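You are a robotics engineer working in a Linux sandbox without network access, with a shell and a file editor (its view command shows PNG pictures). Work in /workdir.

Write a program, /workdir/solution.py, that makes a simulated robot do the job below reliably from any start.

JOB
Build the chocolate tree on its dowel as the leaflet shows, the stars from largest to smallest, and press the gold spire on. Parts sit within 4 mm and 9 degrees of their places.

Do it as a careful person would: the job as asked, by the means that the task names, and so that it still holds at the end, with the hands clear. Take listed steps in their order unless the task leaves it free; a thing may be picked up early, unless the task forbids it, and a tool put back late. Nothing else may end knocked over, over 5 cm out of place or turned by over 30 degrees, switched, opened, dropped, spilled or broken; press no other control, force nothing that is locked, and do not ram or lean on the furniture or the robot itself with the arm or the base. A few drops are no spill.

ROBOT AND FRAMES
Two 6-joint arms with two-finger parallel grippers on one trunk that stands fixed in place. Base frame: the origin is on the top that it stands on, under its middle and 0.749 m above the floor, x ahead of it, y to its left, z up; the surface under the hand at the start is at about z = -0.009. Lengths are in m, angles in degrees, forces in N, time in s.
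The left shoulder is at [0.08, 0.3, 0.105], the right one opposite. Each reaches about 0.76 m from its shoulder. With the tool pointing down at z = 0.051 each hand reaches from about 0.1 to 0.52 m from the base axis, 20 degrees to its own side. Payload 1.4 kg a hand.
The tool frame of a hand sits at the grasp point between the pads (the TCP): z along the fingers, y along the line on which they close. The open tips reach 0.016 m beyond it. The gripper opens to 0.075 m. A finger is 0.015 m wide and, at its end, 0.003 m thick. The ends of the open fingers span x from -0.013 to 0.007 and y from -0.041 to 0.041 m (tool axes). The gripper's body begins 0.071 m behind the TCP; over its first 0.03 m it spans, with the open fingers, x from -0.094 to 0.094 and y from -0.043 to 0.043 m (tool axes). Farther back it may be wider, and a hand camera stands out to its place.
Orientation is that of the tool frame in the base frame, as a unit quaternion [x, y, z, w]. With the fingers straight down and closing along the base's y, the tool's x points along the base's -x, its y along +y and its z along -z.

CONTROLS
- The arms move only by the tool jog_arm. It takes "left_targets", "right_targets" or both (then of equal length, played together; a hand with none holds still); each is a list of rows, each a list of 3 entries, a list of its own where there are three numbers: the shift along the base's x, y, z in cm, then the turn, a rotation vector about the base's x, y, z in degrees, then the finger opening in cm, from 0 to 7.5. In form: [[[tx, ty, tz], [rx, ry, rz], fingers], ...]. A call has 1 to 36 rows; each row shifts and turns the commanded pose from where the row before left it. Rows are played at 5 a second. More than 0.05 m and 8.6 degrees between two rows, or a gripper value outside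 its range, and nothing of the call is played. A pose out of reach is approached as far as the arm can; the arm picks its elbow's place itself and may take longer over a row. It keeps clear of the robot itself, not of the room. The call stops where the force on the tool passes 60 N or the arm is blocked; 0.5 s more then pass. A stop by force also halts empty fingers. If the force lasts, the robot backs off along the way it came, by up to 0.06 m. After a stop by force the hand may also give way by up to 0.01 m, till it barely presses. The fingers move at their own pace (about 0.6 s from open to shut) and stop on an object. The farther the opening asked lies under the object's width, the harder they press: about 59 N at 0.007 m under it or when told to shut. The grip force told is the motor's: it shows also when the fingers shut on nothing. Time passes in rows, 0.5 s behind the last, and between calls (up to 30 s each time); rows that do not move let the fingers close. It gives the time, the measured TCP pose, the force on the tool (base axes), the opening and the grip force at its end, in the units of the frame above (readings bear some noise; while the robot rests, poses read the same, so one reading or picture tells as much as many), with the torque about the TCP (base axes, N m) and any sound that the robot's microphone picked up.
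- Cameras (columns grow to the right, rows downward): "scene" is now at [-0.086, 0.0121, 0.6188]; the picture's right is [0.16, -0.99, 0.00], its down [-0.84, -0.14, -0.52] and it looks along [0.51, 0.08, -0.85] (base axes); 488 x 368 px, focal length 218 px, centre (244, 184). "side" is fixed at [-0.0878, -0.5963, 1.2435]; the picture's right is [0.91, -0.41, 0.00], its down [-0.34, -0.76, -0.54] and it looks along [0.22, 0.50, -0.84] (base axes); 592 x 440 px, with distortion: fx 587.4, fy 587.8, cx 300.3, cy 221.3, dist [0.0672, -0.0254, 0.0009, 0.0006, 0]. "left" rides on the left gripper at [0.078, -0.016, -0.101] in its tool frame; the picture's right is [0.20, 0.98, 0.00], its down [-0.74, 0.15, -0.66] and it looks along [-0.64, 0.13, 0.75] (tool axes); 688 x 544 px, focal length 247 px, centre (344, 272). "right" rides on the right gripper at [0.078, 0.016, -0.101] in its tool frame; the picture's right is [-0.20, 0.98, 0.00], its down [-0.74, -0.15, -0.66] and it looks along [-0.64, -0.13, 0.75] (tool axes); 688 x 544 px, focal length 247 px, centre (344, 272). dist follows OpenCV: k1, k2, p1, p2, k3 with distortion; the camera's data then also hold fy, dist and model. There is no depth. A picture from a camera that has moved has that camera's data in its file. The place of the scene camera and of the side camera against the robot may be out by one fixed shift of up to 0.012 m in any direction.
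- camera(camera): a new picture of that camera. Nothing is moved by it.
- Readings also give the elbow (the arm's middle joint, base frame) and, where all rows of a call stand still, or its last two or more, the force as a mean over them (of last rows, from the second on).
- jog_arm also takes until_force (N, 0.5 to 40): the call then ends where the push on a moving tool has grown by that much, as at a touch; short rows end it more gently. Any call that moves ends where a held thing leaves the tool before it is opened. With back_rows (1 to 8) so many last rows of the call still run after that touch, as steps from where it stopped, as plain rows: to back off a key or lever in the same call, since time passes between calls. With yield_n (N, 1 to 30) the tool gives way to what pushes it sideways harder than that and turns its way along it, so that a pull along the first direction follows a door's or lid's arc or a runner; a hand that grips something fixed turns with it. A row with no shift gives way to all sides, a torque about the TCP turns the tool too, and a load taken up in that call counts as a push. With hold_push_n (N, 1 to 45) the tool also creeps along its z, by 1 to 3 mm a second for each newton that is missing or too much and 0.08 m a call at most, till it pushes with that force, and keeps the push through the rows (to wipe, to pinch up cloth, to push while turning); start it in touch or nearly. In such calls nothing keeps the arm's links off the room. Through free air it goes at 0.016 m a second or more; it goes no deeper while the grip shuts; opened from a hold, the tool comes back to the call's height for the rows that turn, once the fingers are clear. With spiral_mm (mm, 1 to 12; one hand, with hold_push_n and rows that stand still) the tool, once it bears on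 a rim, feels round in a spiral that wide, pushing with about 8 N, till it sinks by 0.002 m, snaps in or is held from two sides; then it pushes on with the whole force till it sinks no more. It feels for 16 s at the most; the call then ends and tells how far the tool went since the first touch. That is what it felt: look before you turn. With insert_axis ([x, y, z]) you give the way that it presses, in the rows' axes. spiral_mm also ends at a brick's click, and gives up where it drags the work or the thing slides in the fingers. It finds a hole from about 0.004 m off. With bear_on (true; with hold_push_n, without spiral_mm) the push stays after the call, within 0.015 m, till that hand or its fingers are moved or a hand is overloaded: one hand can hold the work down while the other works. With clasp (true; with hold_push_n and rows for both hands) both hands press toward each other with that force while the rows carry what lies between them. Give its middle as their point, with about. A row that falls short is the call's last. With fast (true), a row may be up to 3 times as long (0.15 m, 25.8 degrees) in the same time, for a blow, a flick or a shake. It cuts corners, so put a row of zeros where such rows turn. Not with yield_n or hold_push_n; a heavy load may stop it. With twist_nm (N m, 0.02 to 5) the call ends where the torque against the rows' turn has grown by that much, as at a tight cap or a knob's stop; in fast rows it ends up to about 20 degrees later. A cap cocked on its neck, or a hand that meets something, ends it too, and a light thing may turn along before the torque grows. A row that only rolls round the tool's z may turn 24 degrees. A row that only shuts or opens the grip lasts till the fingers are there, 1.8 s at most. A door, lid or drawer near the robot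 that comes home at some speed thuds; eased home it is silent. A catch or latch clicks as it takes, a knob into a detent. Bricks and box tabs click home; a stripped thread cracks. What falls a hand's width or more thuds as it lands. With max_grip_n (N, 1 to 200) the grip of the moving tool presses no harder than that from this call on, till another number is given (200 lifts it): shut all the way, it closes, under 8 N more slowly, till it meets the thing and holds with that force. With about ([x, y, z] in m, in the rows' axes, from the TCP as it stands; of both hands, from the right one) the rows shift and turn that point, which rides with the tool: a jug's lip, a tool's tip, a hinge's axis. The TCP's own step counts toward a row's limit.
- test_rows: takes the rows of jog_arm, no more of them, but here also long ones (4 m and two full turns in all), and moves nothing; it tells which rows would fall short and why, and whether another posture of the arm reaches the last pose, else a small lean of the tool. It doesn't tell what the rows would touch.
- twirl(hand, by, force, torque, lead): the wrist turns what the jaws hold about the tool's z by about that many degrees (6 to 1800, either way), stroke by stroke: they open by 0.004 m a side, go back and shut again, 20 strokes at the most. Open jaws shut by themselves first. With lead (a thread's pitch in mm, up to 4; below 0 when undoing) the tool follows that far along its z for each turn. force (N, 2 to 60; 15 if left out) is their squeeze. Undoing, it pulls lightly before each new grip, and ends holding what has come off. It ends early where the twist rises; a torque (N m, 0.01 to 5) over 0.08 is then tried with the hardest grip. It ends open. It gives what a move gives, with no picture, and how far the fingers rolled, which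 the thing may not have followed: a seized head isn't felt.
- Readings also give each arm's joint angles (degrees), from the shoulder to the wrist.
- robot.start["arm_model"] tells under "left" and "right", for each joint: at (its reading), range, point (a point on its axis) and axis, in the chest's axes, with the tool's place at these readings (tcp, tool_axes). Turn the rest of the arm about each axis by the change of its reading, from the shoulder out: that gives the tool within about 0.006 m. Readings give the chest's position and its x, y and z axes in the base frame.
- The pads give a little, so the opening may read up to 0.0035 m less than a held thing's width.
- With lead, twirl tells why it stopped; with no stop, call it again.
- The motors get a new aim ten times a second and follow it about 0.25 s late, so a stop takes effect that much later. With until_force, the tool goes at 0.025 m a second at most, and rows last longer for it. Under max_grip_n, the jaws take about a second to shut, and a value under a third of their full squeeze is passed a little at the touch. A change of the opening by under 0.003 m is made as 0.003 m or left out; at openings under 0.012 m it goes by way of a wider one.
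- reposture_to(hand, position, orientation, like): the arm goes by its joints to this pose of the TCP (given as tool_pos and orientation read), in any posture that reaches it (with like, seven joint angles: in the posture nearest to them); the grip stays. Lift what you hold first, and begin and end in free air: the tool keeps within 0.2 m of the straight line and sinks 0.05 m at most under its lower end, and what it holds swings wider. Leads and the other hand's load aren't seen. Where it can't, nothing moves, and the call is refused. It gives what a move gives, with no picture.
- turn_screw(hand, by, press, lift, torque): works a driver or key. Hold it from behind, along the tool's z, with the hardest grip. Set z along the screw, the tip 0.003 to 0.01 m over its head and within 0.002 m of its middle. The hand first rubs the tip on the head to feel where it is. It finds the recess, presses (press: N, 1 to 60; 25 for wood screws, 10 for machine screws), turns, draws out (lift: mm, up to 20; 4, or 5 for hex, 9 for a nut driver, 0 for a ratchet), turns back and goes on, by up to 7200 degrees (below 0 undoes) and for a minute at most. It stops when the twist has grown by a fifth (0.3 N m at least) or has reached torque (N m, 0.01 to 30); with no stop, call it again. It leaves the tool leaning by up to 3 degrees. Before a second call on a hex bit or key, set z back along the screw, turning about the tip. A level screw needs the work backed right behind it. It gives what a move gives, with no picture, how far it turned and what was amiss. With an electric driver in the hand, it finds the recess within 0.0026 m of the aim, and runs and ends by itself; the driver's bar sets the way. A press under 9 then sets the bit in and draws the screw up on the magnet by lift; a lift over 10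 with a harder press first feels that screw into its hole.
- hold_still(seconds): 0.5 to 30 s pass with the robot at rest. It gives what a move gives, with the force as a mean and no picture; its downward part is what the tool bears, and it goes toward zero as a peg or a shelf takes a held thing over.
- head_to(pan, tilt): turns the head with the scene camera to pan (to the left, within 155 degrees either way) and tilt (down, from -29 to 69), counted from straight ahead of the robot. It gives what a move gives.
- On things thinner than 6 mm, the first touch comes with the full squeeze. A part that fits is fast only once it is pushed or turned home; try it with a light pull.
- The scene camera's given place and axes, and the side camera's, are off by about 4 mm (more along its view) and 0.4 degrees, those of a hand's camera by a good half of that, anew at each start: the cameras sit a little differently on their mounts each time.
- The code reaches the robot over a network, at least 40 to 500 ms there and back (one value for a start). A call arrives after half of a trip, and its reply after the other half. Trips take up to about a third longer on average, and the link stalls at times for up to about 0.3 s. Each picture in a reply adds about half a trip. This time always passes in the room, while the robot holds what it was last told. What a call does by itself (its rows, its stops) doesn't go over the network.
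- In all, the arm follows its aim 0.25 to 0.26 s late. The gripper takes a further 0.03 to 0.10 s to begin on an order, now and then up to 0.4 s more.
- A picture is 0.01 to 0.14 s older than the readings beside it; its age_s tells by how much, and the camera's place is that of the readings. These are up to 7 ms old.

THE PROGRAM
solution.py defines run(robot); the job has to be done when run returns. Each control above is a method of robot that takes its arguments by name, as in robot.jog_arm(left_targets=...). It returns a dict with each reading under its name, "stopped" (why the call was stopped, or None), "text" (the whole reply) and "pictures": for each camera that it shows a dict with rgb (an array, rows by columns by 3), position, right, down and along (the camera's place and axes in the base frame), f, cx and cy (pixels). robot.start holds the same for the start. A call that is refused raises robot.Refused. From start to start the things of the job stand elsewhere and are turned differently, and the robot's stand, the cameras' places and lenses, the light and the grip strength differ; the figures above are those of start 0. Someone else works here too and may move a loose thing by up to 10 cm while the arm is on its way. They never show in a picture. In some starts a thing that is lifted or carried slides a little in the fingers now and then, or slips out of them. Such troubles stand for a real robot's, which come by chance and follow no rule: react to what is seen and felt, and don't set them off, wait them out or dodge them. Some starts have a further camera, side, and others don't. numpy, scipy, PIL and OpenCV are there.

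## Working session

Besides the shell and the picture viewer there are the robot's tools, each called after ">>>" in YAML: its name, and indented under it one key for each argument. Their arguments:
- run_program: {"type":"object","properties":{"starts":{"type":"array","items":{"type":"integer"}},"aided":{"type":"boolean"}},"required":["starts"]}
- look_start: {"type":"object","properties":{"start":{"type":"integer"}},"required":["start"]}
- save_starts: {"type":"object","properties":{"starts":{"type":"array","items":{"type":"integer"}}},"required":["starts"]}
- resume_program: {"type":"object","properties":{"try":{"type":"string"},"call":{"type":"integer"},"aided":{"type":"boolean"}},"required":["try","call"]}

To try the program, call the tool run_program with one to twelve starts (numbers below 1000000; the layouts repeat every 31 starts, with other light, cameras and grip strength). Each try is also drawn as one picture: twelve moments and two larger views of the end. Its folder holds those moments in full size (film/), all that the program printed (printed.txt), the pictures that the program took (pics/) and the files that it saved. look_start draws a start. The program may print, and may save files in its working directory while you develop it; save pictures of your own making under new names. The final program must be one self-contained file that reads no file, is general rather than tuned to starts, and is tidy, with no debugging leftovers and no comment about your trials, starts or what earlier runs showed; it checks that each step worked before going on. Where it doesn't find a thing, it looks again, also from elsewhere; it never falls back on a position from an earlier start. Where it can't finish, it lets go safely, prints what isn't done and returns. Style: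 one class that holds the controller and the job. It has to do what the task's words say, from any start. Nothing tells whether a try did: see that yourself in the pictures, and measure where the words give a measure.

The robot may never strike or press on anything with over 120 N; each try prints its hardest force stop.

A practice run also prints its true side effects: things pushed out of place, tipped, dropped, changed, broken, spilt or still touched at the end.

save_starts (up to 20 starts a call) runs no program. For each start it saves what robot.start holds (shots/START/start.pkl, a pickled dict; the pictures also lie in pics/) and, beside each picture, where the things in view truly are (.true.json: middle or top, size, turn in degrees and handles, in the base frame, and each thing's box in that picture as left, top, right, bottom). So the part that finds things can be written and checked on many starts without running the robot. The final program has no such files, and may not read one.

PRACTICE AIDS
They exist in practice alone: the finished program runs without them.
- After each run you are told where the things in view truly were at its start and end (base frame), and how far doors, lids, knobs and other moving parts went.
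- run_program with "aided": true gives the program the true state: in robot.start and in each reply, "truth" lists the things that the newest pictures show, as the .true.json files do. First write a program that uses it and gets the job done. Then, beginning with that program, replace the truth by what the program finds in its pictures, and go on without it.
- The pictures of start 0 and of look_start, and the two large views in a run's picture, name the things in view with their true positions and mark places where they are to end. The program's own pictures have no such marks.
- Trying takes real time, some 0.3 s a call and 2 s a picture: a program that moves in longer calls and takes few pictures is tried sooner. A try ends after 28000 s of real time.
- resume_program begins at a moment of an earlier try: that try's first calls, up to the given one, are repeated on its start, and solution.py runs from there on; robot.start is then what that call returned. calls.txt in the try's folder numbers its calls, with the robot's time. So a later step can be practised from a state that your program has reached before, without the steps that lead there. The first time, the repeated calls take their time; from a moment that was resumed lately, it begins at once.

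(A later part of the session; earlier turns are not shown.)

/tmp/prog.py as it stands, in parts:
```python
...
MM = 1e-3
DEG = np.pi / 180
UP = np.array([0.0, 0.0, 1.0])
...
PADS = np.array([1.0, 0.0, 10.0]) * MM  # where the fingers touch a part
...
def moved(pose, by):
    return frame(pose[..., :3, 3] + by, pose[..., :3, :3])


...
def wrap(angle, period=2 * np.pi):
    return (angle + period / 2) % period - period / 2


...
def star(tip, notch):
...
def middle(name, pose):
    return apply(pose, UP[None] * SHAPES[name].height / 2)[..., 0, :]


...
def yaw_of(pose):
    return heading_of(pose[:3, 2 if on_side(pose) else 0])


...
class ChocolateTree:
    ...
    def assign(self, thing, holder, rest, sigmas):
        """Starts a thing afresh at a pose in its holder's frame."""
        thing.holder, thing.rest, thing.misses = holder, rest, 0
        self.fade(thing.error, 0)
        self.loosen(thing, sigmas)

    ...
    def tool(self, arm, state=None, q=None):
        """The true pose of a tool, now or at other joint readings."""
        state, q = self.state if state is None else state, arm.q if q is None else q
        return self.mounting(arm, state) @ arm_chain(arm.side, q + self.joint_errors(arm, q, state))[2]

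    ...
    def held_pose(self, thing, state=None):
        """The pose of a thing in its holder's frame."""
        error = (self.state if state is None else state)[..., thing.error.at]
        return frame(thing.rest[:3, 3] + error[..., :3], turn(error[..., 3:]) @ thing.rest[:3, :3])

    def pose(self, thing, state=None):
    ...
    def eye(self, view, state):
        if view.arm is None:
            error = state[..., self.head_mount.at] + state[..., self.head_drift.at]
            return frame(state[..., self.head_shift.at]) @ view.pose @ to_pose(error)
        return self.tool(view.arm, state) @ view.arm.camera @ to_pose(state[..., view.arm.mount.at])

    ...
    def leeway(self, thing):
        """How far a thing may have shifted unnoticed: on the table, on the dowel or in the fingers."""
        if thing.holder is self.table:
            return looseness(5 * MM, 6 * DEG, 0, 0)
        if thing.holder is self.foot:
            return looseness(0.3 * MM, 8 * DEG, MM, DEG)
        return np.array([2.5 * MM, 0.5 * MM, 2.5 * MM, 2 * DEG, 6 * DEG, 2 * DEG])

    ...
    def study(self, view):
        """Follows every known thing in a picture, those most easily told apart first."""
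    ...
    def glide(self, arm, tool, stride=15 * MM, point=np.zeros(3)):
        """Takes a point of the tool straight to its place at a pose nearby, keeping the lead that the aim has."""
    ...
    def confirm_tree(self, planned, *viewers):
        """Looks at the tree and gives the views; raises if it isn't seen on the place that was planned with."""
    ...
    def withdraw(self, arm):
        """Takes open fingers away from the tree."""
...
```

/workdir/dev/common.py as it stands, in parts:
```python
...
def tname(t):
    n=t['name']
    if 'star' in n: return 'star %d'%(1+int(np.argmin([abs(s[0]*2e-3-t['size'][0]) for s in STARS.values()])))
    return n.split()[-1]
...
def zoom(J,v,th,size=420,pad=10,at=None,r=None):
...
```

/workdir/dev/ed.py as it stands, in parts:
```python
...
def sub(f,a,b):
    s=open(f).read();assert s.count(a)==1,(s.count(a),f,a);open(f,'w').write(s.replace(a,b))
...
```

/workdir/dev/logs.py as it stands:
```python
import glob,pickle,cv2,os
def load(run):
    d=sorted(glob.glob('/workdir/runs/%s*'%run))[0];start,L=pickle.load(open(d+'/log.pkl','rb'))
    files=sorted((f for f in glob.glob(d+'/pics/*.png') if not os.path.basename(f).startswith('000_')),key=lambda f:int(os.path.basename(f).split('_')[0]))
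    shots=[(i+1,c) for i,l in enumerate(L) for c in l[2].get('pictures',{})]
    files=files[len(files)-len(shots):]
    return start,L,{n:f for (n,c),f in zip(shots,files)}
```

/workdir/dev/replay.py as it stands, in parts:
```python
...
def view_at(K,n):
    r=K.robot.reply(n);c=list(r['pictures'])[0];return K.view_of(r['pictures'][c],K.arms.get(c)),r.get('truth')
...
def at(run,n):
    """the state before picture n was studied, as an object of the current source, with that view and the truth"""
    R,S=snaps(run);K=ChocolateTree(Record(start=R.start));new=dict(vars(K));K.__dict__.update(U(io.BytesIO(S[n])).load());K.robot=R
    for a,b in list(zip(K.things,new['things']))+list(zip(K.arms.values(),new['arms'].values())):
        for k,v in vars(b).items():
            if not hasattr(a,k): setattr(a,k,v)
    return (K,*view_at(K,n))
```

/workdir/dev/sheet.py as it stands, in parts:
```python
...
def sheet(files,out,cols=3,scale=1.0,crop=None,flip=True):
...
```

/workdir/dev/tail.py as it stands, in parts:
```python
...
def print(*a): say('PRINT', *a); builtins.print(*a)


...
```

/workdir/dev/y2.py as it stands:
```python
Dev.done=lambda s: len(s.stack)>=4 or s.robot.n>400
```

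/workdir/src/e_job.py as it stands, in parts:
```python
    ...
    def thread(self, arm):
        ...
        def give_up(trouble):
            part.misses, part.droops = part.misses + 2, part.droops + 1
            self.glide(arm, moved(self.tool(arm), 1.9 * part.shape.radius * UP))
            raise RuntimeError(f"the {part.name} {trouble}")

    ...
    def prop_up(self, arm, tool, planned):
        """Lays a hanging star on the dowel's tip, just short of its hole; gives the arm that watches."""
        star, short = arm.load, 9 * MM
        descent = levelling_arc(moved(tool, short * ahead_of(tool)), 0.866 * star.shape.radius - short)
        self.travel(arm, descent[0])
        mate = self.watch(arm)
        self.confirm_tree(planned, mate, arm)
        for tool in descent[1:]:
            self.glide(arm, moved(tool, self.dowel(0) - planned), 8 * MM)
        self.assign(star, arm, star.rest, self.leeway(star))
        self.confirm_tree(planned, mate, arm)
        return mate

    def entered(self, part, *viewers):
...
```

```bash
cd /workdir; sed -n 262,333p src/c_move.py; sed -n 1,34p src/d_plan.py; tail -60 runs/056_start227/dev.txt
```

```text
        return (abs(u) < 1.25) & (abs(v) < 1) & ((v < -0.2) | (abs(u) > 0.8)) & (norm(seen) < farthest)

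    def visit(self, arm, tools, scores):
        """Goes to the best of some poses that can be reached; tells whether there was one."""
        for k in np.argsort(-scores)[:4]:
            try:
                self.travel(arm, tools[k])
                return True
            except RuntimeError:
                if norm(arm.aim - arm.q) == 0:
                    self.park(arm)
        return False

    def survey_options(self, arm):
        """Views for an arm, rated by the unsearched table and the landmarks they show, and by novelty."""
        chances = self.interest / self.interest.sum()
        marks = np.array([middle(t.name, self.pose(t)) for t in self.known() if t is not self.leaflet])
        targets = np.r_[self.spots[self.rng.choice(len(chances), 30, p=chances)], marks]
        tools, q = self.viewpoints(arm, targets if len(arm.views) > 1 else self.dowel(0.05)[None], (0.2, 0.38))
        eyes = (tools @ arm.camera)[:, None, :3, 3]
        shown = self.in_sight(arm, tools, self.spots, 0.44) & (eyes[..., 2] > 0.58 * norm(eyes - self.spots))
        novelty = np.min([norm((q - past) * [0.5, 0.7, 0.7, 1, 1, 0.7]) for past in arm.views + [arm.q]], 0)
        scores = np.sqrt(self.in_sight(arm, tools, marks, 0.4).sum(1)) * (0.3 + np.minimum(novelty, 1))
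        if len(self.known()) < len(self.things):
            scores = 0.3 * scores + 6 * (shown @ chances) * (scores > 0 if len(arm.views) < 5 else 1)
        if len(arm.views) < 5:
            rim = self.dowel(FOOT_TOP) + self.foot.shape.radius * bearing(np.arange(8) * np.pi / 4)
            centres, radii = self.balls(arm, q, arm.opening)
            scores = scores * [0.3 ** passes_within(rim, self.head, c, radii).any(1).sum() for c in centres]
        return Record(arm=arm, tools=tools, scores=scores, shown=shown)

    def survey(self, options):
        """Takes a view. An arm that isn't calibrated yet goes by the foot, so that must not have been moved."""
        arm = options.arm
        if self.visit(arm, options.tools, options.scores):
            if self.calibrated(arm) or self.glance(self.foot) or len(arm.views) >= 5:
                self.interest[options.shown[options.scores.argmax()]] *= 0.4
                self.look(arm)

    def search(self, wanted, most=14):
        """Looks over the table from ever new places until wanted() gives what it is after."""
        for _ in range(most):
            if wanted():
                break
            options = max(map(self.survey_options, self.arms.values()), key=lambda o: o.scores.max(initial=-1))
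            self.park(self.other(options.arm))
            self.survey(options)
        return wanted()

    def inspect(self, arm, thing, tries=3):
        """Looks at a thing from new places; gives its fit once it is seen."""
        for _ in range(tries):
            if thing.holder is None:
                return None
            target = middle(thing.name, self.pose(thing))[None]
            tools, q = self.viewpoints(arm, target, (0.16, 0.3), (0, 60))
            down = (tools @ arm.camera)[:, :3, 3] - target
            scores = np.minimum(norm(q - arm.q), 0.6) - 2 * norm(down) - 2 * abs(down[:, 2] / norm(down) - 0.6)
            if self.visit(arm, tools, scores) and id(thing) in (view := self.look(arm)).fits:
                return view.fits[id(thing)]
        return None

    def watch(self, arm):
        """Sets the free arm's camera on the dowel's tip from the side; gives that arm if it could."""
        mate, tip = self.other(arm), self.dowel(DOWEL_TOP)
        tools, q = self.viewpoints(mate, tip[None], (0.2, 0.42), (30, 75))
        sight = (tools @ mate.camera)[:, :3, 3] - tip
        ahead = ahead_of(self.tool(arm))
        scores = (norm(np.cross(sight, ahead)[:, 2:]) - 0.5 * abs(sight[:, 2]) + 0.2 * sight @ ahead) / norm(sight)
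        scores -= 2 * norm(sight) + 0.1 * norm(q - mate.q)
        apart = norm((tools[:, :3, 3] - tip)[:, :2]) > 0.14
        return mate if self.visit(mate, tools[apart], scores[apart]) else None

    # ------------------------------------------------------------ planning

    def dowel(self, height):
        return self.pose(self.foot)[:3, 3] + height * UP

    def seat(self):
        """The height above the table at which the next part comes to rest."""
        return FOOT_TOP + sum(part.shape.height for part in self.stack)

    def limp(self, part):
        """Whether a part is a star that droops in the firmest grip it stands, and so is carried hanging."""
        return part.name in STARS and part.droops > (0 if self.firmness < FIRM else 2)

    def grip_at(self, part, pose, lift, heading, tilt):
        """The tool pose over or at a grip; a star that is to hang is taken deeper, or it would swing out."""
        floor = pose[2, 3] if part.holder is self.foot else self.level()
        tool = grip_pose(part.name, pose, floor + lift, heading, tilt)
        return moved(tool, (4 * ahead_of(tool) - 1.5 * UP) * MM * self.limp(part))

    def due_yaw(self, name):
        """The yaw at which the topmost star has its tips over the notches of the one below."""
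        yaws = np.array([yaw_of(self.pose(t)) for t in self.stack if t.name in STARS and t.name != name])
        if name not in STARS or not len(yaws):
            return None
        yaws = yaws + 30 * DEG * np.arange(len(yaws), 0, -1)
        return yaws[-1] + wrap(yaws - yaws[-1], 60 * DEG).mean() / 2

    def burden(self, arm, tools, opening, but, offsets, least=2 * MM):
        """How awkward a batch of tool poses is, shifted by each offset; infinite where one can't be had."""
        q = np.array([self.solve(arm, moved(tools, offset)) for offset in offsets])
        spare = joint_room(q).min(0)
        cost = np.where(spare > 3 * DEG, np.maximum(0, 1 - spare / (18 * DEG)) ** 2 * 3, np.inf)
        cost += 0.3 * (q[0, :, 4] - np.pi / 2) ** 2 + 0.1 * q[0, :, 5] ** 2
  FORGET 303 ring
  FORGET 303 star 4
  FORGET 303 ring
  FORGET 303 ring
  FORGET 303 star 6
  FORGET 303 spire
PRINT Trouble: the star 1 can't be found.
  look 306 r survey fits 6 known 8
  look 311 l survey fits 9 known 11
  look 314 l survey fits 7 known 13
  look 319 r survey fits 4 known 13
  look 324 l survey fits 8 known 13
  look 329 r survey fits 2 known 14
  look 334 l survey fits 10 known 14
  look 337 l survey fits 8 known 14
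  look 342 r survey fits 3 known 14
  look 345 r survey fits 4 known 14
  look 350 l survey fits 4 known 14
  look 355 r survey fits 1 known 14
  look 359 r survey fits 1 known 14
  look 363 r survey fits 1 known 14
  FORGET 363 ring
  FORGET 363 star 2
  FORGET 363 ring
  FORGET 363 star 3
  FORGET 363 ring
  FORGET 363 star 4
  FORGET 363 ring
  FORGET 363 star 5
  FORGET 363 ring
  FORGET 363 star 6
  FORGET 363 spire
PRINT Trouble: the star 1 can't be found.
  look 366 r survey fits 7 known 8
  look 369 r survey fits 8 known 11
  look 372 r survey fits 4 known 12
  look 375 r survey fits 2 known 12
  look 378 r survey fits 8 known 13
  look 383 l survey fits 10 known 13
  look 388 r survey fits 6 known 13
  look 391 r survey fits 3 known 13
  look 396 l survey fits 10 known 14
  look 399 l survey fits 2 known 14
  look 404 r survey fits 9 known 14
  look 407 r survey fits 1 known 14
  look 410 r survey fits 3 known 14
  look 415 l survey fits 3 known 14
  FORGET 415 ring
  FORGET 415 star 2
  FORGET 415 ring
  FORGET 415 star 3
  FORGET 415 ring
  FORGET 415 star 4
  FORGET 415 ring
  FORGET 415 star 5
  FORGET 415 ring
  FORGET 415 star 6
  FORGET 415 spire
PRINT Trouble: the star 1 can't be found.
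PRINT Not done: these parts aren't on the tree: star 1, ring, star 2, ring, star 3, ring, star 4, ring, star 5, ring, star 6, spire
```

```bash
cd /workdir; head -75 runs/056_start227/dev.txt; cat dev/common.py dev/replay.py dev/sheet.py
```

```text
PLAN 3 t160 star 1 right h285 a40 cost 0.2  [ 21.3 -61.4]
  look 6 r confirm fits 1 known 15 | star 1 q0.90 n352 [-16.   15.   -0.9] tilt0 yaw-0
  look 12 r confirm fits 1 known 15 | star 1 q0.89 n280 [-16.   14.9  -1. ] tilt0 yaw-0
  grasp 18 True 68.3 8.1
  tight 24 67.2 8.5 11.797164090000004
  look 29 r pick fits 0 known 15 | star 1 MISS [-13.4   9.4  22.2] tilt25 yaw1 | foot MISS [-14.9  15.6  -1. ] tilt0
  look 35 r confirm fits 1 known 15 | star 1 q0.92 n330 [-15.5  14.4  -1. ] tilt0 yaw-0
PRINT Trouble: the star 1 drooped in the fingers.
PLAN 40 t198 star 1 right h284 a35 cost 0.1  [ 21.4 -61.5]
  look 43 r confirm fits 1 known 15 | star 1 q0.89 n356 [-15.4  14.5  -1. ] tilt0 yaw-0
  look 46 r confirm fits 1 known 15 | star 1 q0.91 n291 [-15.3  14.5  -1. ] tilt0 yaw-0
  grasp 57 True 67.2 7.5
  look 62 r pick fits 1 known 15 | star 1 q0.72 n206 [-14.   10.5  16. ] tilt24 yaw-0 | foot MISS [-14.8  15.9  -1. ] tilt0
  look 68 l prop_up fits 2 known 15 | star 1 MISS [37.3 17.1 47. ] tilt84 yaw1 | foot q0.94 n112 [-14.8  15.9  -1. ] tilt0
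  look 69 r prop_up fits 4 known 15 | star 1 MISS [37.7 17.7 46.4] tilt84 yaw2 | foot q0.92 n62 [-14.8  16.   -1.1] tilt0
  look 77 l prop_up fits 3 known 15 | star 1 q0.64 n160 [-10.5  21.2  -6.2] tilt5 yaw5 | foot q1.00 n100 [-14.8  16.   -1.2] tilt0
  look 78 r prop_up fits 9 known 15 | star 1 MISS [-10.4  21.6  -6.4] tilt5 yaw5 | foot q0.89 n250 [-14.8  16.   -1.1] tilt0
  look 85 l check fits 3 known 15 | star 1 q0.68 n237 [-16.2  20.8  -5.4] tilt8 yaw5 | foot q0.97 n100 [-14.8  16.   -1.2] tilt0
  look 86 r check fits 9 known 15 | star 1 MISS [-16.3  21.6  -5.6] tilt8 yaw5 | foot q0.88 n244 [-14.8  16.   -1.1] tilt0
  look 93 l check fits 3 known 15 | star 1 q0.68 n232 [-16.2  21.3  -4.3] tilt7 yaw5 | foot q1.00 n98 [-14.8  16.   -1.1] tilt0
  look 94 r check fits 9 known 15 | star 1 MISS [-15.8  21.8  -3.7] tilt7 yaw5 | foot q0.93 n245 [-14.8  16.   -1.2] tilt0
  look 100 r entered fits 9 known 15 | star 1 MISS [-16.   22.4  -8.6] tilt7 yaw6 | foot q0.92 n247 [-14.9  16.1  -1.2] tilt0 | off [ 0.9  0.2 -5.4] true [ 2. -6.  2.]
  look 101 l entered fits 3 known 15 | star 1 q0.63 n234 [-16.4  22.3  -6. ] tilt7 yaw6 | foot q1.00 n91 [-14.8  16.1  -1.2] tilt0 | off [ 0.9  0.2 -2.8] true [ 2. -6.  2.]
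  look 108 l check fits 3 known 15 | star 1 q0.67 n233 [-17.3  21.7  -4.3] tilt7 yaw5 | foot q1.00 n99 [-14.8  16.1  -1.2] tilt0
  look 109 r check fits 9 known 15 | star 1 MISS [-17.2  22.   -4.3] tilt7 yaw5 | foot q0.89 n245 [-14.9  16.1  -1.2] tilt0
  look 115 r entered fits 9 known 15 | star 1 MISS [-17.   22.8  -8.8] tilt7 yaw6 | foot q0.93 n246 [-14.8  16.1  -1.1] tilt0 | off [ 0.9  0.7 -5.7] true [ 3. -6.  2.]
  look 116 l entered fits 3 known 15 | star 1 q0.65 n236 [-17.2  22.8  -5.8] tilt7 yaw6 | foot q1.00 n91 [-14.8  16.1  -1.1] tilt0 | off [ 1.1  0.7 -2.7] true [ 3. -6.  2.]
  look 121 l check fits 3 known 15 | star 1 q0.68 n233 [-17.   21.8  -4.2] tilt7 yaw5 | foot q1.00 n99 [-14.8  16.1  -1.1] tilt0
  look 122 r check fits 9 known 15 | star 1 MISS [-17.   22.7  -4.4] tilt7 yaw5 | foot q0.91 n244 [-14.9  16.1  -1.1] tilt0
  look 129 r entered fits 9 known 15 | star 1 MISS [-17.   22.9  -9.8] tilt7 yaw6 | foot q0.90 n245 [-14.8  16.3  -1.1] tilt0 | off [ 1.9 -0.3 -6.6] true [ 4. -7.  2.]
  look 130 l entered fits 3 known 15 | star 1 q0.68 n233 [-17.4  22.9  -5.2] tilt7 yaw6 | foot q1.00 n91 [-14.8  16.3  -1.1] tilt0 | off [ 2.  -0.3 -2.1] true [ 4. -7.  2.]
  look 137 l check fits 3 known 15 | star 1 q0.70 n226 [-16.7  21.6  -4. ] tilt6 yaw5 | foot q1.00 n99 [-14.8  16.3  -1.1] tilt0
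  look 138 r check fits 9 known 15 | star 1 MISS [-16.6  22.3  -4.3] tilt6 yaw5 | foot q0.88 n248 [-14.8  16.2  -1.1] tilt0
  look 145 r entered fits 9 known 15 | star 1 MISS [-17.   23.5  -8. ] tilt5 yaw6 | foot q0.90 n247 [-14.8  16.2  -1.1] tilt0 | off [ 1.8  1.3 -4.9] true [ 4. -6.  2.]
  look 146 l entered fits 3 known 15 | star 1 q0.68 n232 [-17.6  23.3  -5.1] tilt5 yaw6 | foot q1.00 n93 [-14.8  16.2  -1.1] tilt0 | off [ 1.6  1.2 -2. ] true [ 4. -6.  2.]
PRINT Trouble: the right arm can't reach a pose.
   ! 148 stopped in row 8 (right hand): the held thing left the tool; the commanded pose is now the measured one ['heard: thud']
  FORGET 148 star 1
PRINT Trouble: the star 1 slipped out of the fingers.
  look 153 r survey fits 6 known 14
  look 156 r survey fits 9 known 14
  FORGET 161 ring
  FORGET 161 star 4
  look 161 l survey fits 10 known 14 | star 1 q0.79 n101 [-14.6  17.5   0.6] tilt180 yaw-0
PLAN 167 t348 star 1 right h293 a35 cost 0.3  [ 25.2 -44.2]
  look 170 r confirm fits 4 known 14 | star 1 q0.85 n357 [-14.2  14.1   0.5] tilt180 yaw-0
  look 174 r confirm fits 4 known 14 | star 1 q0.86 n290 [-14.2  13.6   0.3] tilt180 yaw-0
  grasp 181 True 68.1 7.6
  look 186 r pick fits 3 known 14 | star 1 MISS [-12.5   7.   23.6] tilt154 yaw-4 | foot MISS [-15.1  16.4   0.8] tilt0
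  look 192 l prop_up fits 3 known 14 | star 1 MISS [36.9  8.5 54.1] tilt98 yaw9 | foot q0.98 n90 [-15.1  16.4   1.1] tilt0
  look 193 r prop_up fits 5 known 14 | star 1 MISS [36.8  8.9 54. ] tilt98 yaw9 | foot q0.95 n62 [-15.1  16.4   1. ] tilt0
   ! 197 stopped in row 4 (right hand): the held thing left the tool; the commanded pose is now the measured one ['heard: thud']
  FORGET 197 star 1
PRINT Trouble: the star 1 slipped out of the fingers.
  look 202 r survey fits 8 known 14
  look 205 r survey fits 8 known 14
  look 208 r survey fits 3 known 14
  look 213 l survey fits 9 known 14
  look 216 l survey fits 9 known 14
  look 219 l survey fits 2 known 14
  look 224 r survey fits 6 known 14
  look 227 r survey fits 3 known 14
  look 230 r survey fits 7 known 14
  look 235 l survey fits 1 known 14
  look 240 r survey fits 7 known 14
  look 243 r survey fits 2 known 14
  look 246 r survey fits 3 known 14
  look 249 r survey fits 10 known 14
  FORGET 249 ring
  FORGET 249 star 2
  FORGET 249 ring
  FORGET 249 star 3
  FORGET 249 ring
  FORGET 249 star 4
  FORGET 249 ring
import sys,pickle,json,glob,time,types,os
sys.path[:0]=['/workdir/dev']
import numpy as np,cv2
np.set_printoptions(precision=3,suppress=True,linewidth=200)
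def source(): return ''.join(open(f).read() for f in sorted(glob.glob('/workdir/src/*.py')))
open('/tmp/prog.py','w').write(source());sys.path.insert(0,'/tmp')
import prog
from prog import *
from sheet import sheet
def tname(t):
    n=t['name']
    if 'star' in n: return 'star %d'%(1+int(np.argmin([abs(s[0]*2e-3-t['size'][0]) for s in STARS.values()])))
    return n.split()[-1]
def alltruth(st):
    Tt={}
    for f in glob.glob(f'/workdir/shots/{st%31}/pics/*.true.json'):
        for t in json.load(open(f))['things']: Tt[(t['name'],tuple(t['centre']))]=t
    return list(Tt.values())
def true_rest(t):
    n=tname(t);c=np.array([*t['centre'][:2],0]);y=t['yaw']*DEG
    if n=='leaflet': return frame(c,turn(UP*y))@frame((0,-.0965,0))
    return lying(n,c,y+np.pi*(n=='spire'),n=='spire')
def overlay(J,view,things=None,z=1,box=None):
    im=((np.clip(view.image[:,:,2::-1]/255.,0,1))**.8*255).astype('u1');h,w=im.shape[:2];box=box or (0,0,w,h)
    im=cv2.resize(im[box[1]:box[3],box[0]:box[2]],None,fx=z,fy=z,interpolation=cv2.INTER_CUBIC)
    for t in things or J.known():
        o=trace(view,t.shape,inverse(J.eye(view,J.state))@J.pose(t),J.occlusion(view,J.state,t))
        for u in (o.uv-box[:2]+.5)*z-.5: cv2.circle(im,tuple(int(round(a)) for a in u),1 if z>1.5 else 0,(0,255,0) if id(t) in view.fits else (0,0,255),-1)
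    return im[::-1,::-1].copy() if view.arm else im
def errors(J,tr):
    o=[]
    for th in J.known():
        if th.holder is not J.table or th is J.leaflet: continue
        M=J.pose(th);c=middle(th.name,M);C=[t for t in tr if tname(t)==th.name];t=min(C,key=lambda t:norm(c-t['centre']))
        o.append((th.name,(c-t['centre'])*1e3))
    return o
def restored(start,run='007_start8'):
    J=ChocolateTree(Record(start=start));J.state,J.cov,L=pickle.load(open(f'/workdir/dev/{run}.state','rb'))
    for t,(k,r,s) in zip(J.things,L): t.holder=J.table if k else None;t.rest=r;t.sightings=s
    for a in J.arms.values(): J.fade(a.drift,0)
    return J
def zoom(J,v,th,size=420,pad=10,at=None,r=None):
    C=inverse(J.eye(v,J.state))@J.pose(th);uv=trace(v,th.shape,C).uv
    c=(uv.min(0)+uv.max(0))/2 if at is None else pixels(v,apply(C,np.array([at],float)))[0];r=r or (uv.max(0)-uv.min(0)).max()/2+pad
    z=size/2/r*(-1 if v.arm else 1);A=np.array([[z,0,size/2-z*c[0]],[0,z,size/2-z*c[1]]])
    im=cv2.warpAffine(((np.clip(v.image[:,:,2::-1]/255.,0,1))**.8*255).astype('u1'),A,(size,size),flags=cv2.INTER_CUBIC)
    o=trace(v,th.shape,C,J.occlusion(v,J.state,th),1.5)
    for p,w in zip(o.uv@A[:,:2].T+A[:,2],o.outward): cv2.circle(im,tuple(int(round(a)) for a in p),1,((0,255,0) if w else (255,200,0)) if id(th) in v.fits else (0,0,255),-1)
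    return im
"""Replays a run with its own source up to a call; gives the live object."""
import sys;sys.path.insert(0,'/workdir/dev')
from common import *
from logs import load
class Stop(BaseException): pass
class Replay:
    class Refused(Exception): pass
    def __init__(s,run,upto): s.start,s.L,s.F=load(run);s.i=0;s.upto=upto
    def reply(s,n):
        r=dict(s.L[n-1][2]);r['pictures']={c:{**p,'rgb':cv2.imread(s.F[n])[:,:,::-1].copy()} for c,p in r.get('pictures',{}).items()};return r
    def __getattr__(s,name):
        def call(**k):
            if s.i+1>=s.upto or s.i>=len(s.L): raise Stop
            s.i+=1;assert s.L[s.i-1][0]==name,(s.i,name,s.L[s.i-1][0])
            if 'refused' in s.L[s.i-1][2]: raise s.Refused(s.L[s.i-1][2]['refused'])
            return s.reply(s.i)
        return call
def replay(run,upto,hook=None):
    """state just before call number upto, as an object of the CURRENT source"""
    d=sorted(glob.glob('/workdir/runs/%s*'%run))[0];f=f'/tmp/rp_{os.path.basename(d)}_{upto}.pkl';R=Replay(run,upto)
    if not os.path.exists(f) or hook:
        m=types.ModuleType('old');exec(compile(open(d+'/solution.py').read(),d+'/solution.py','exec'),m.__dict__);m.print=lambda *a:0
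        J=m.Dev(m.Spy(R))
        if hook: hook(J,m)
        try: J.run()
        except Stop: pass
        pickle.dump({k:v for k,v in vars(J).items() if k!='robot' and not callable(v)},open(f,'wb'))
    K=ChocolateTree(Record(start=R.start));K.__dict__.update(pickle.load(open(f,'rb')));K.robot=R
    for t in K.things: t.shape=SHAPES[t.name]
    return K
def view_at(K,n):
    r=K.robot.reply(n);c=list(r['pictures'])[0];return K.view_of(r['pictures'][c],K.arms.get(c)),r.get('truth')
import io,functools
class U(pickle.Unpickler):
    def persistent_load(s,n): return SHAPES[n]
@functools.lru_cache(2)
def snaps(run):
    d=sorted(glob.glob('/workdir/runs/%s*'%run))[0];R=Replay(run,10**9)
    if not os.path.exists(d+'/snap.pkl'):
        m=types.ModuleType('old');exec(compile(open(d+'/solution.py').read(),d+'/solution.py','exec'),m.__dict__);m.print=lambda *a:0
        J=m.Dev(m.Spy(R));S={};vo=J.view_of
        class P(pickle.Pickler):
            def persistent_id(s,o): return next((n for n,v in m.SHAPES.items() if v is o),None) if type(o) is Record else None
        def view_of(p,a):
            b=io.BytesIO();P(b).dump({k:v for k,v in vars(J).items() if k not in('robot','reply') and not callable(v)});S[R.i]=b.getvalue();return vo(p,a)
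        J.view_of=view_of
        try: J.run()
        except (Stop,Exception): pass
        pickle.dump(S,open(d+'/snap.pkl','wb'))
    return R,pickle.load(open(d+'/snap.pkl','rb'))
def at(run,n):
    """the state before picture n was studied, as an object of the current source, with that view and the truth"""
    R,S=snaps(run);K=ChocolateTree(Record(start=R.start));new=dict(vars(K));K.__dict__.update(U(io.BytesIO(S[n])).load());K.robot=R
    for a,b in list(zip(K.things,new['things']))+list(zip(K.arms.values(),new['arms'].values())):
        for k,v in vars(b).items():
            if not hasattr(a,k): setattr(a,k,v)
    return (K,*view_at(K,n))
import sys,glob,cv2,numpy as np,os
def sheet(files,out,cols=3,scale=1.0,crop=None,flip=True):
    ims=[]
    for f in files:
        im=cv2.imread(f) if isinstance(f,str) else f
        if flip and isinstance(f,str) and ('left' in f or 'right' in f): im=im[::-1,::-1]
        if crop: im=im[crop[1]:crop[3],crop[0]:crop[2]]
        im=cv2.resize(im,None,fx=scale,fy=scale,interpolation=cv2.INTER_CUBIC if scale>1 else cv2.INTER_AREA).copy()
        if isinstance(f,str): cv2.putText(im,os.path.basename(f)[:-4],(3,14),0,0.5,(0,255,255),1)
        ims.append(im)
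    h=max(i.shape[0] for i in ims);w=max(i.shape[1] for i in ims)
    ims=[np.pad(i,((0,h-i.shape[0]),(0,w-i.shape[1]),(0,0))) for i in ims]
    while len(ims)%cols: ims.append(ims[0]*0)
    cv2.imwrite(out,np.vstack([np.hstack(ims[i:i+cols]) for i in range(0,len(ims),cols)]))
```

```bash
cd /workdir; cat > dev/z1.py <<'E'
from replay import *
def swing(K,part,sig):
    lever=np.eye(6);lever[:3,3:]=np.cross(np.eye(3),K.held_pose(part)[:3,3]-PADS).T
    root=lever*sig
    K.cov[part.error.at,part.error.at]+=root@root.T
ims=[]
for order in ((77,78),(78,77)):
    K,v,tr=at('056',77);arm=K.arms['right'];st=arm.load
    K.assign(st,arm,st.rest,np.zeros(6));swing(K,st,np.array([2*MM,.5*MM,2*MM,4*DEG,6*DEG,4*DEG]))
    for n in order+order:
        v,tr=view_at(K,n);K.study(v);f=v.fits.get(id(st))
        t=[t for t in tr if tname(t)=='star 1'][0];ft=[t for t in tr if tname(t)=='foot'][0]
        print(n,f and (round(f.quality,2),len(f.outline.uv),round(f.surprise,1)),((middle(st.name,K.pose(st))-t['centre'])-(middle('foot',K.pose(K.foot))-ft['centre']))*1e3,wrap(yaw_of(K.pose(st))/DEG-t['yaw'],60),K.state[st.error.at]*[1e3,1e3,1e3,57,57,57])
        ims.append(zoom(K,v,st))
sheet(ims,'/workdir/v/a.png',4)
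E
cd dev; python z1.py
```

```text
77 (np.float64(0.64), 244, np.float64(9.4)) [ 2.767  1.744 -4.736] 1.9512623835463643 [-0.559 -3.56   2.243 -0.293 -3.327  5.307]
78 (np.float64(0.75), 234, np.float64(27.5)) [ 3.065 -0.41  -1.841] 0.10727117129164299 [-2.035 -6.658  0.272  6.038 -3.081  3.074]
77 (np.float64(0.75), 223, np.float64(5.0)) [-0.734 -0.755 -3.796] 0.42071229069377125 [ 2.186 -6.667 -0.21   3.292 -3.118  4.661]
78 (np.float64(0.79), 232, np.float64(7.2)) [ 2.124 -0.911 -1.454] -0.31908660893923013 [-1.496 -7.184 -0.494  6.629 -3.117  3.177]
78 (np.float64(0.78), 236, np.float64(8.5)) [ 2.384 -0.732 -1.392] -0.5678731351630262 [-1.681 -7.053 -0.399  6.852 -2.998  3.335]
77 (np.float64(0.58), 227, np.float64(1.4)) [ 1.961 -0.76  -1.607] -0.5354650371365466 [-1.204 -7.107 -0.48   7.126 -2.746  3.105]
78 (np.float64(0.79), 230, np.float64(3.0)) [ 1.968 -0.921 -1.518] -0.4551862311936645 [-1.267 -7.216 -0.503  6.956 -2.886  3.13 ]
77 (np.float64(0.75), 220, np.float64(5.8)) [-0.605 -1.351 -3.694] 0.1520465371509374 [ 2.044 -7.237 -0.097  3.469 -3.214  4.883]
```

View /workdir/v/a.png

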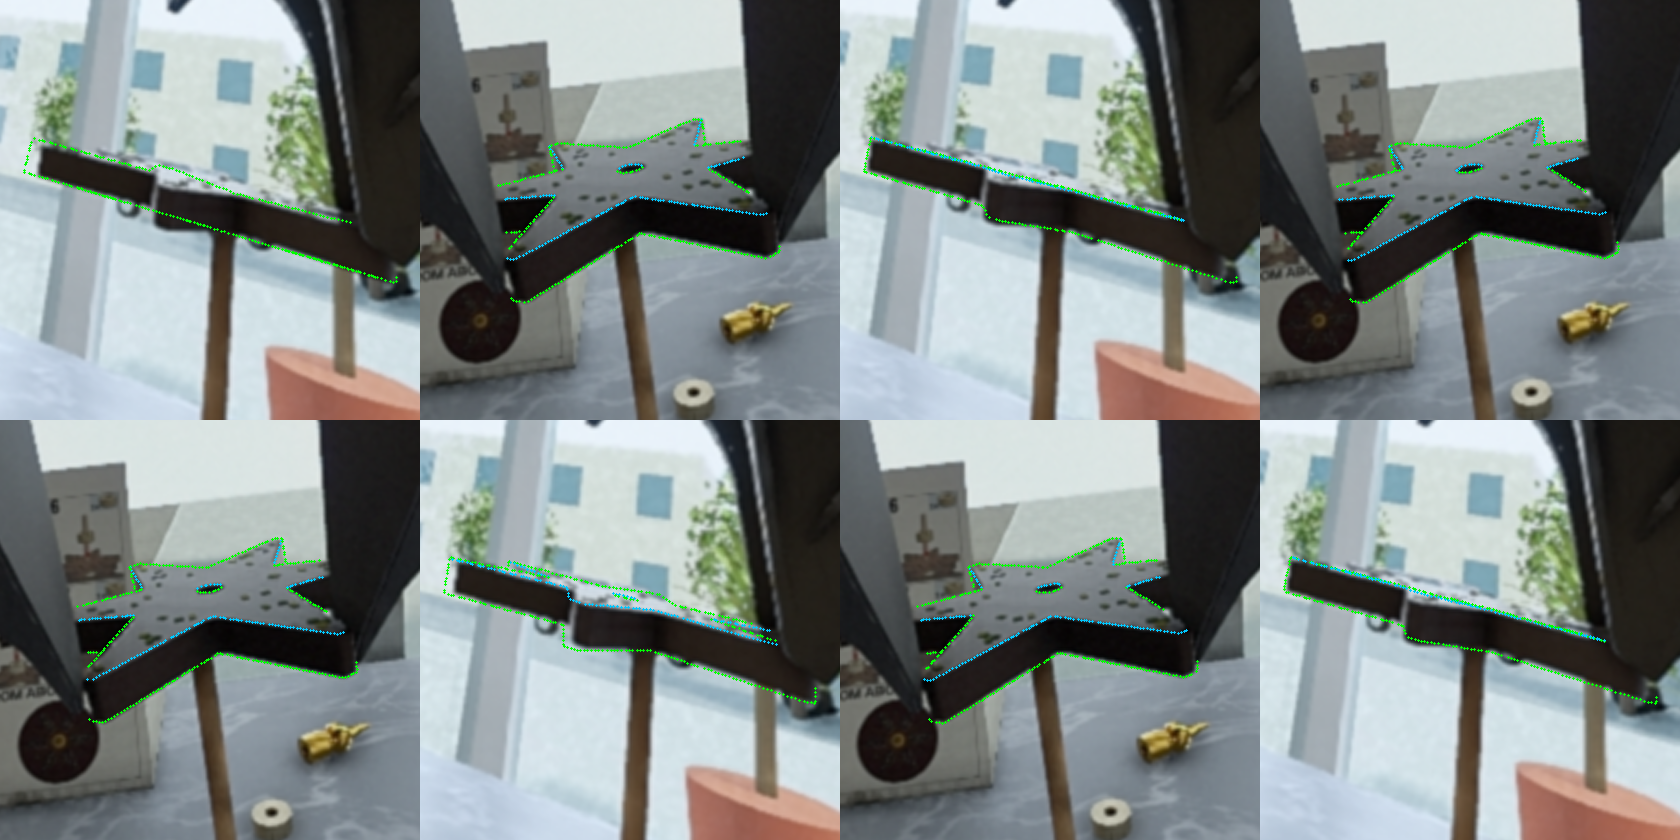

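```bash
cd /workdir/dev; cat ed.py; python - <<'E'
from ed import *
sub(E,'''        self.assign(star, arm, star.rest, self.leeway(star))
        self.confirm_tree(planned, mate, arm)
        return mate
''','''        self.assign(star, arm, star.rest, self.leeway(star) * [1, 1, 1, 0, 0, 0])
        swing = np.r_[np.cross(np.eye(3), star.rest[:3, 3] - PADS).T, np.eye(3)] * 5 * DEG
        self.cov[star.error.at, star.error.at] += swing @ swing.T
        self.confirm_tree(planned, arm, mate)
        return mate
''')
sub(E,'''            self.glide(arm, moved(self.tool(arm), 1.9 * part.shape.radius * UP))
            raise''','''            self.withdraw(arm, 1.9 * part.shape.radius)
            raise''') if 0 else None
E
cd /workdir; python dev/res.py 049_start227 101 dev/y2.py
```

```text
A,B,C,D,E=['/workdir/src/'+n for n in('a_head.py','b_mind.py','c_move.py','d_plan.py','e_job.py')]
def sub(f,a,b):
    s=open(f).read();assert s.count(a)==1,(s.count(a),f,a);open(f,'w').write(s.replace(a,b))
def cut(f,a,b,new):
    s=open(f).read();assert s.count(a)==1,(s.count(a),a);i=s.index(a);j=s.index(b,i+len(a)) if b else len(s);open(f,'w').write(s[:i]+new+s[j:])
```

>>> resume_program:
  try: "049_start227"
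  call: 101
  aided: true

```text
start 227: the program ran to its end; ended at 452 s after 220 calls; force stops 0; side effects: none; picture: runs/057_start227/film.png
truly, at the start (base frame, m): marble tree foot middle [0.331, -0.218, 0.094], turned -97.0 degrees; chocolate trunk middle [0.42, 0.149, 0.004], turned -50.0 degrees; chocolate star middle [0.229, -0.629, -0.003], turned 15.0 degrees; white chocolate ring middle [0.144, -0.009, -0.002], turned 158.0 degrees; chocolate star middle [0.136, -0.125, -0.003], turned 146.0 degrees; white chocolate ring middle [0.35, -0.348, -0.002], turned 3.0 degrees; chocolate star middle [0.279, 0.145, -0.003], turned -87.0 degrees; white chocolate ring middle [0.274, -0.442, -0.002], turned -172.0 degrees; chocolate star middle [0.366, -0.431, -0.003], turned -18.0 degrees; white chocolate ring middle [0.484, -0.263, -0.002], turned -126.0 degrees; chocolate star middle [0.378, -0.061, -0.003], turned -152.0 degrees; white chocolate ring middle [0.531, 0.077, -0.002], turned 1.0 degrees; chocolate star middle [0.116, -0.436, -0.003], turned -90.0 degrees; gold spire middle [0.564, -0.343, 0.005], turned 105.0 degrees; chocolate tree leaflet middle [0.678, 0.019, 0.124], turned -96.0 degrees
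truly, at the end (base frame, m): marble tree foot middle [0.328, -0.218, 0.094], turned -97.0 degrees; chocolate trunk middle [0.329, -0.218, 0.028], turned -87.0 degrees; chocolate star middle [0.328, -0.218, 0.047], turned 63.0 degrees; white chocolate ring middle [0.144, -0.009, -0.002], turned 158.0 degrees; chocolate star middle [0.431, 0.186, -0.003], turned -122.0 degrees; white chocolate ring middle [0.329, -0.218, 0.06], turned 2.0 degrees; chocolate star middle [0.279, 0.145, -0.003], turned -87.0 degrees; white chocolate ring middle [0.274, -0.442, -0.002], turned -172.0 degrees; chocolate star middle [0.366, -0.431, -0.003], turned -18.0 degrees; white chocolate ring middle [0.484, -0.263, -0.002], turned -126.0 degrees; chocolate star middle [0.426, 0.023, -0.003], turned -27.0 degrees; white chocolate ring middle [0.531, 0.077, -0.002], turned 1.0 degrees; gold spire middle [0.564, -0.343, 0.005], turned 105.0 degrees
Trouble: the star 1 drooped in the fingers.
Trouble: the star 1 slipped out of the fingers.
Trouble: the star 2 drooped in the fingers.
Trouble: the left arm can't reach a pose.
Trouble: the left arm can't reach a pose.
Trouble: the left arm can't reach a pose.
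Trouble: the left arm can't reach a pose.
Trouble: the left arm can't reach a pose.
Trouble: the left arm can't reach a pose.
Trouble: the left arm can't reach a pose.
Trouble: the left arm can't reach a pose.
Trouble: the left arm can't reach a pose.
Trouble: the left arm can't reach a pose.
Trouble: the left arm can't reach a pose.
Trouble: the left arm was stopped: a pose was out of reach.
Not done: these parts aren't on the tree: star 2, ring, star 3, ring, star 4, ring, star 5, ring, star 6, spire
stack 3 snapped False calls 218 pics 31 clock 452.1 cpu 8
```

```bash
cd /workdir; tail -n +13 runs/057_start227/dev.txt | cut -c1-190
```

```text
  look 53 r pick fits 0 known 15 | star 1 MISS [-14.5  10.7  21.8] tilt24 yaw1 | foot MISS [-15.2  15.7  -0.9] tilt0
  look 59 l prop_up fits 6 known 15 | star 1 MISS [36.9 21.1 52.7] tilt84 yaw4 | foot q0.94 n141 [-15.3  15.6  -0.7] tilt0
  look 60 r prop_up fits 4 known 15 | star 1 MISS [37.1 21.6 52.3] tilt84 yaw4 | foot q0.94 n62 [-15.3  15.8  -0.7] tilt0
  look 68 r prop_up fits 10 known 15 | star 1 q0.86 n233 [-13.   15.2  -1.7] tilt5 yaw-0 | foot q0.92 n255 [-15.3  15.8  -0.7] tilt0
  look 69 l prop_up fits 7 known 15 | star 1 q0.60 n211 [-15.1  15.   -1.4] tilt5 yaw-0 | foot q0.95 n130 [-15.3  15.8  -0.7] tilt0
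  look 76 l check fits 6 known 15 | star 1 MISS [-14.1  15.4   8.9] tilt10 yaw1 | foot q0.92 n130 [-14.9  15.7  -0.7] tilt0
  look 77 r check fits 10 known 15 | star 1 q0.78 n225 [-15.2  15.4  -0.4] tilt10 yaw0 | foot q0.87 n254 [-14.9  15.3  -0.7] tilt0
   ! 78 stopped in row 5 (right hand): the held thing left the tool; the commanded pose is now the measured one ['heard: thud']
  FORGET 78 star 1
PRINT Trouble: the star 1 slipped out of the fingers.
  look 84 r inspect fits 7 known 15
PLAN 92 t279 ring right h0 a50 cost 0.7  [ 33.4 -33.3]
  look 95 r confirm fits 8 known 15 | ring q0.90 n109 [-15.8  15.1  -0.6] tilt0
  look 97 r confirm fits 8 known 15 | ring q0.93 n101 [-15.8  15.1  -0.8] tilt0
  grasp 102 True 27.1 11.0
  look 107 r pick fits 8 known 15 | ring q0.88 n76 [-14.2  16.   -1.8] tilt0 | foot q0.82 n140 [-14.2  15.6  -0.7] tilt0
  look 110 r check fits 6 known 15 | ring q0.93 n75 [-14.4  16.   -2.3] tilt4 | foot q0.95 n149 [-14.2  15.6  -0.7] tilt0
  look 119 l check fits 6 known 15 | ring MISS [-14.6  15.9  -1.8] tilt4 | foot q0.94 n129 [-14.3  15.5  -0.7] tilt0
  look 120 r check fits 7 known 15 | ring q0.92 n76 [-14.4  16.2  -1.8] tilt4 | foot q0.95 n180 [-14.3  15.5  -0.7] tilt0
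  look 127 r entered fits 7 known 15 | ring q0.87 n79 [-14.7  15.5  -1.8] tilt4 | foot q0.93 n175 [-14.4  15.3  -0.7] tilt0 | off [-0.2  0.1 -6.1] true [ 0.  0. -5.]
  look 128 l entered fits 7 known 15 | ring q0.81 n30 [-14.4  15.5  -0.6] tilt4 | foot q0.95 n113 [-14.4  15.3  -0.6] tilt0 | off [ 0.4  0.1 -5. ] true [ 0.  0. -5.]
  look 137 r leave_on_dowel fits 8 known 15 | foot q0.95 n204 [-14.1  15.1  -0.6] tilt0 | ring q0.91 n53 [-15.2  15.1  -0.8] tilt0
PLAN 145 t348 star 2 left h236 a45 cost 0.6  [ 12.1 -11.2]
  look 148 l confirm fits 7 known 15 | star 2 q0.90 n301 [-15.5  13.7   0.2] tilt0 yaw-0
  look 150 l confirm fits 6 known 15 | star 2 q0.87 n257 [-15.5  13.6   0.5] tilt0 yaw-0
  grasp 161 True 59.6 5.5
  tight 161 59.6 5.5 9.0
  look 166 l pick fits 7 known 15 | star 2 MISS [-19.4   7.8  23. ] tilt28 yaw1 | foot q0.95 n249 [-14.5  14.6   0.9] tilt0
  look 173 l confirm fits 7 known 15 | star 2 q0.88 n288 [-16.1  11.5   0.5] tilt0 yaw-1
PRINT Trouble: the star 2 drooped in the fingers.
PLAN 179 t390 star 2 left h234 a50 cost 0.6  [ 12.  -11.4]
  look 182 l confirm fits 7 known 15 | star 2 q0.89 n309 [-16.1  11.7   0. ] tilt0 yaw-1
  look 185 l confirm fits 6 known 15 | star 2 q0.75 n262 [-16.2  11.6   0.2] tilt0 yaw-1
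  grasp 196 True 58.7 5.5
  look 201 l pick fits 6 known 15 | star 2 MISS [-18.6   6.3  21.6] tilt28 yaw2 | foot q0.96 n239 [-14.1  15.    1. ] tilt0
PRINT Trouble: the left arm can't reach a pose.
PRINT Trouble: the left arm can't reach a pose.
PRINT Trouble: the left arm can't reach a pose.
PRINT Trouble: the left arm can't reach a pose.
PRINT Trouble: the left arm can't reach a pose.
PRINT Trouble: the left arm can't reach a pose.
PRINT Trouble: the left arm can't reach a pose.
PRINT Trouble: the left arm can't reach a pose.
PRINT Trouble: the left arm can't reach a pose.
PRINT Trouble: the left arm can't reach a pose.
PRINT Trouble: the left arm can't reach a pose.
  look 205 l put_down fits 1 known 15 | star 2 MISS [33.2  5.7 46.6] tilt80 yaw6 | foot MISS [-14.1  15.    1.1] tilt0
PRINT Trouble: the left arm was stopped: a pose was out of reach.
PRINT Not done: these parts aren't on the tree: star 2, ring, star 3, ring, star 4, ring, star 5, ring, star 6, spire
```

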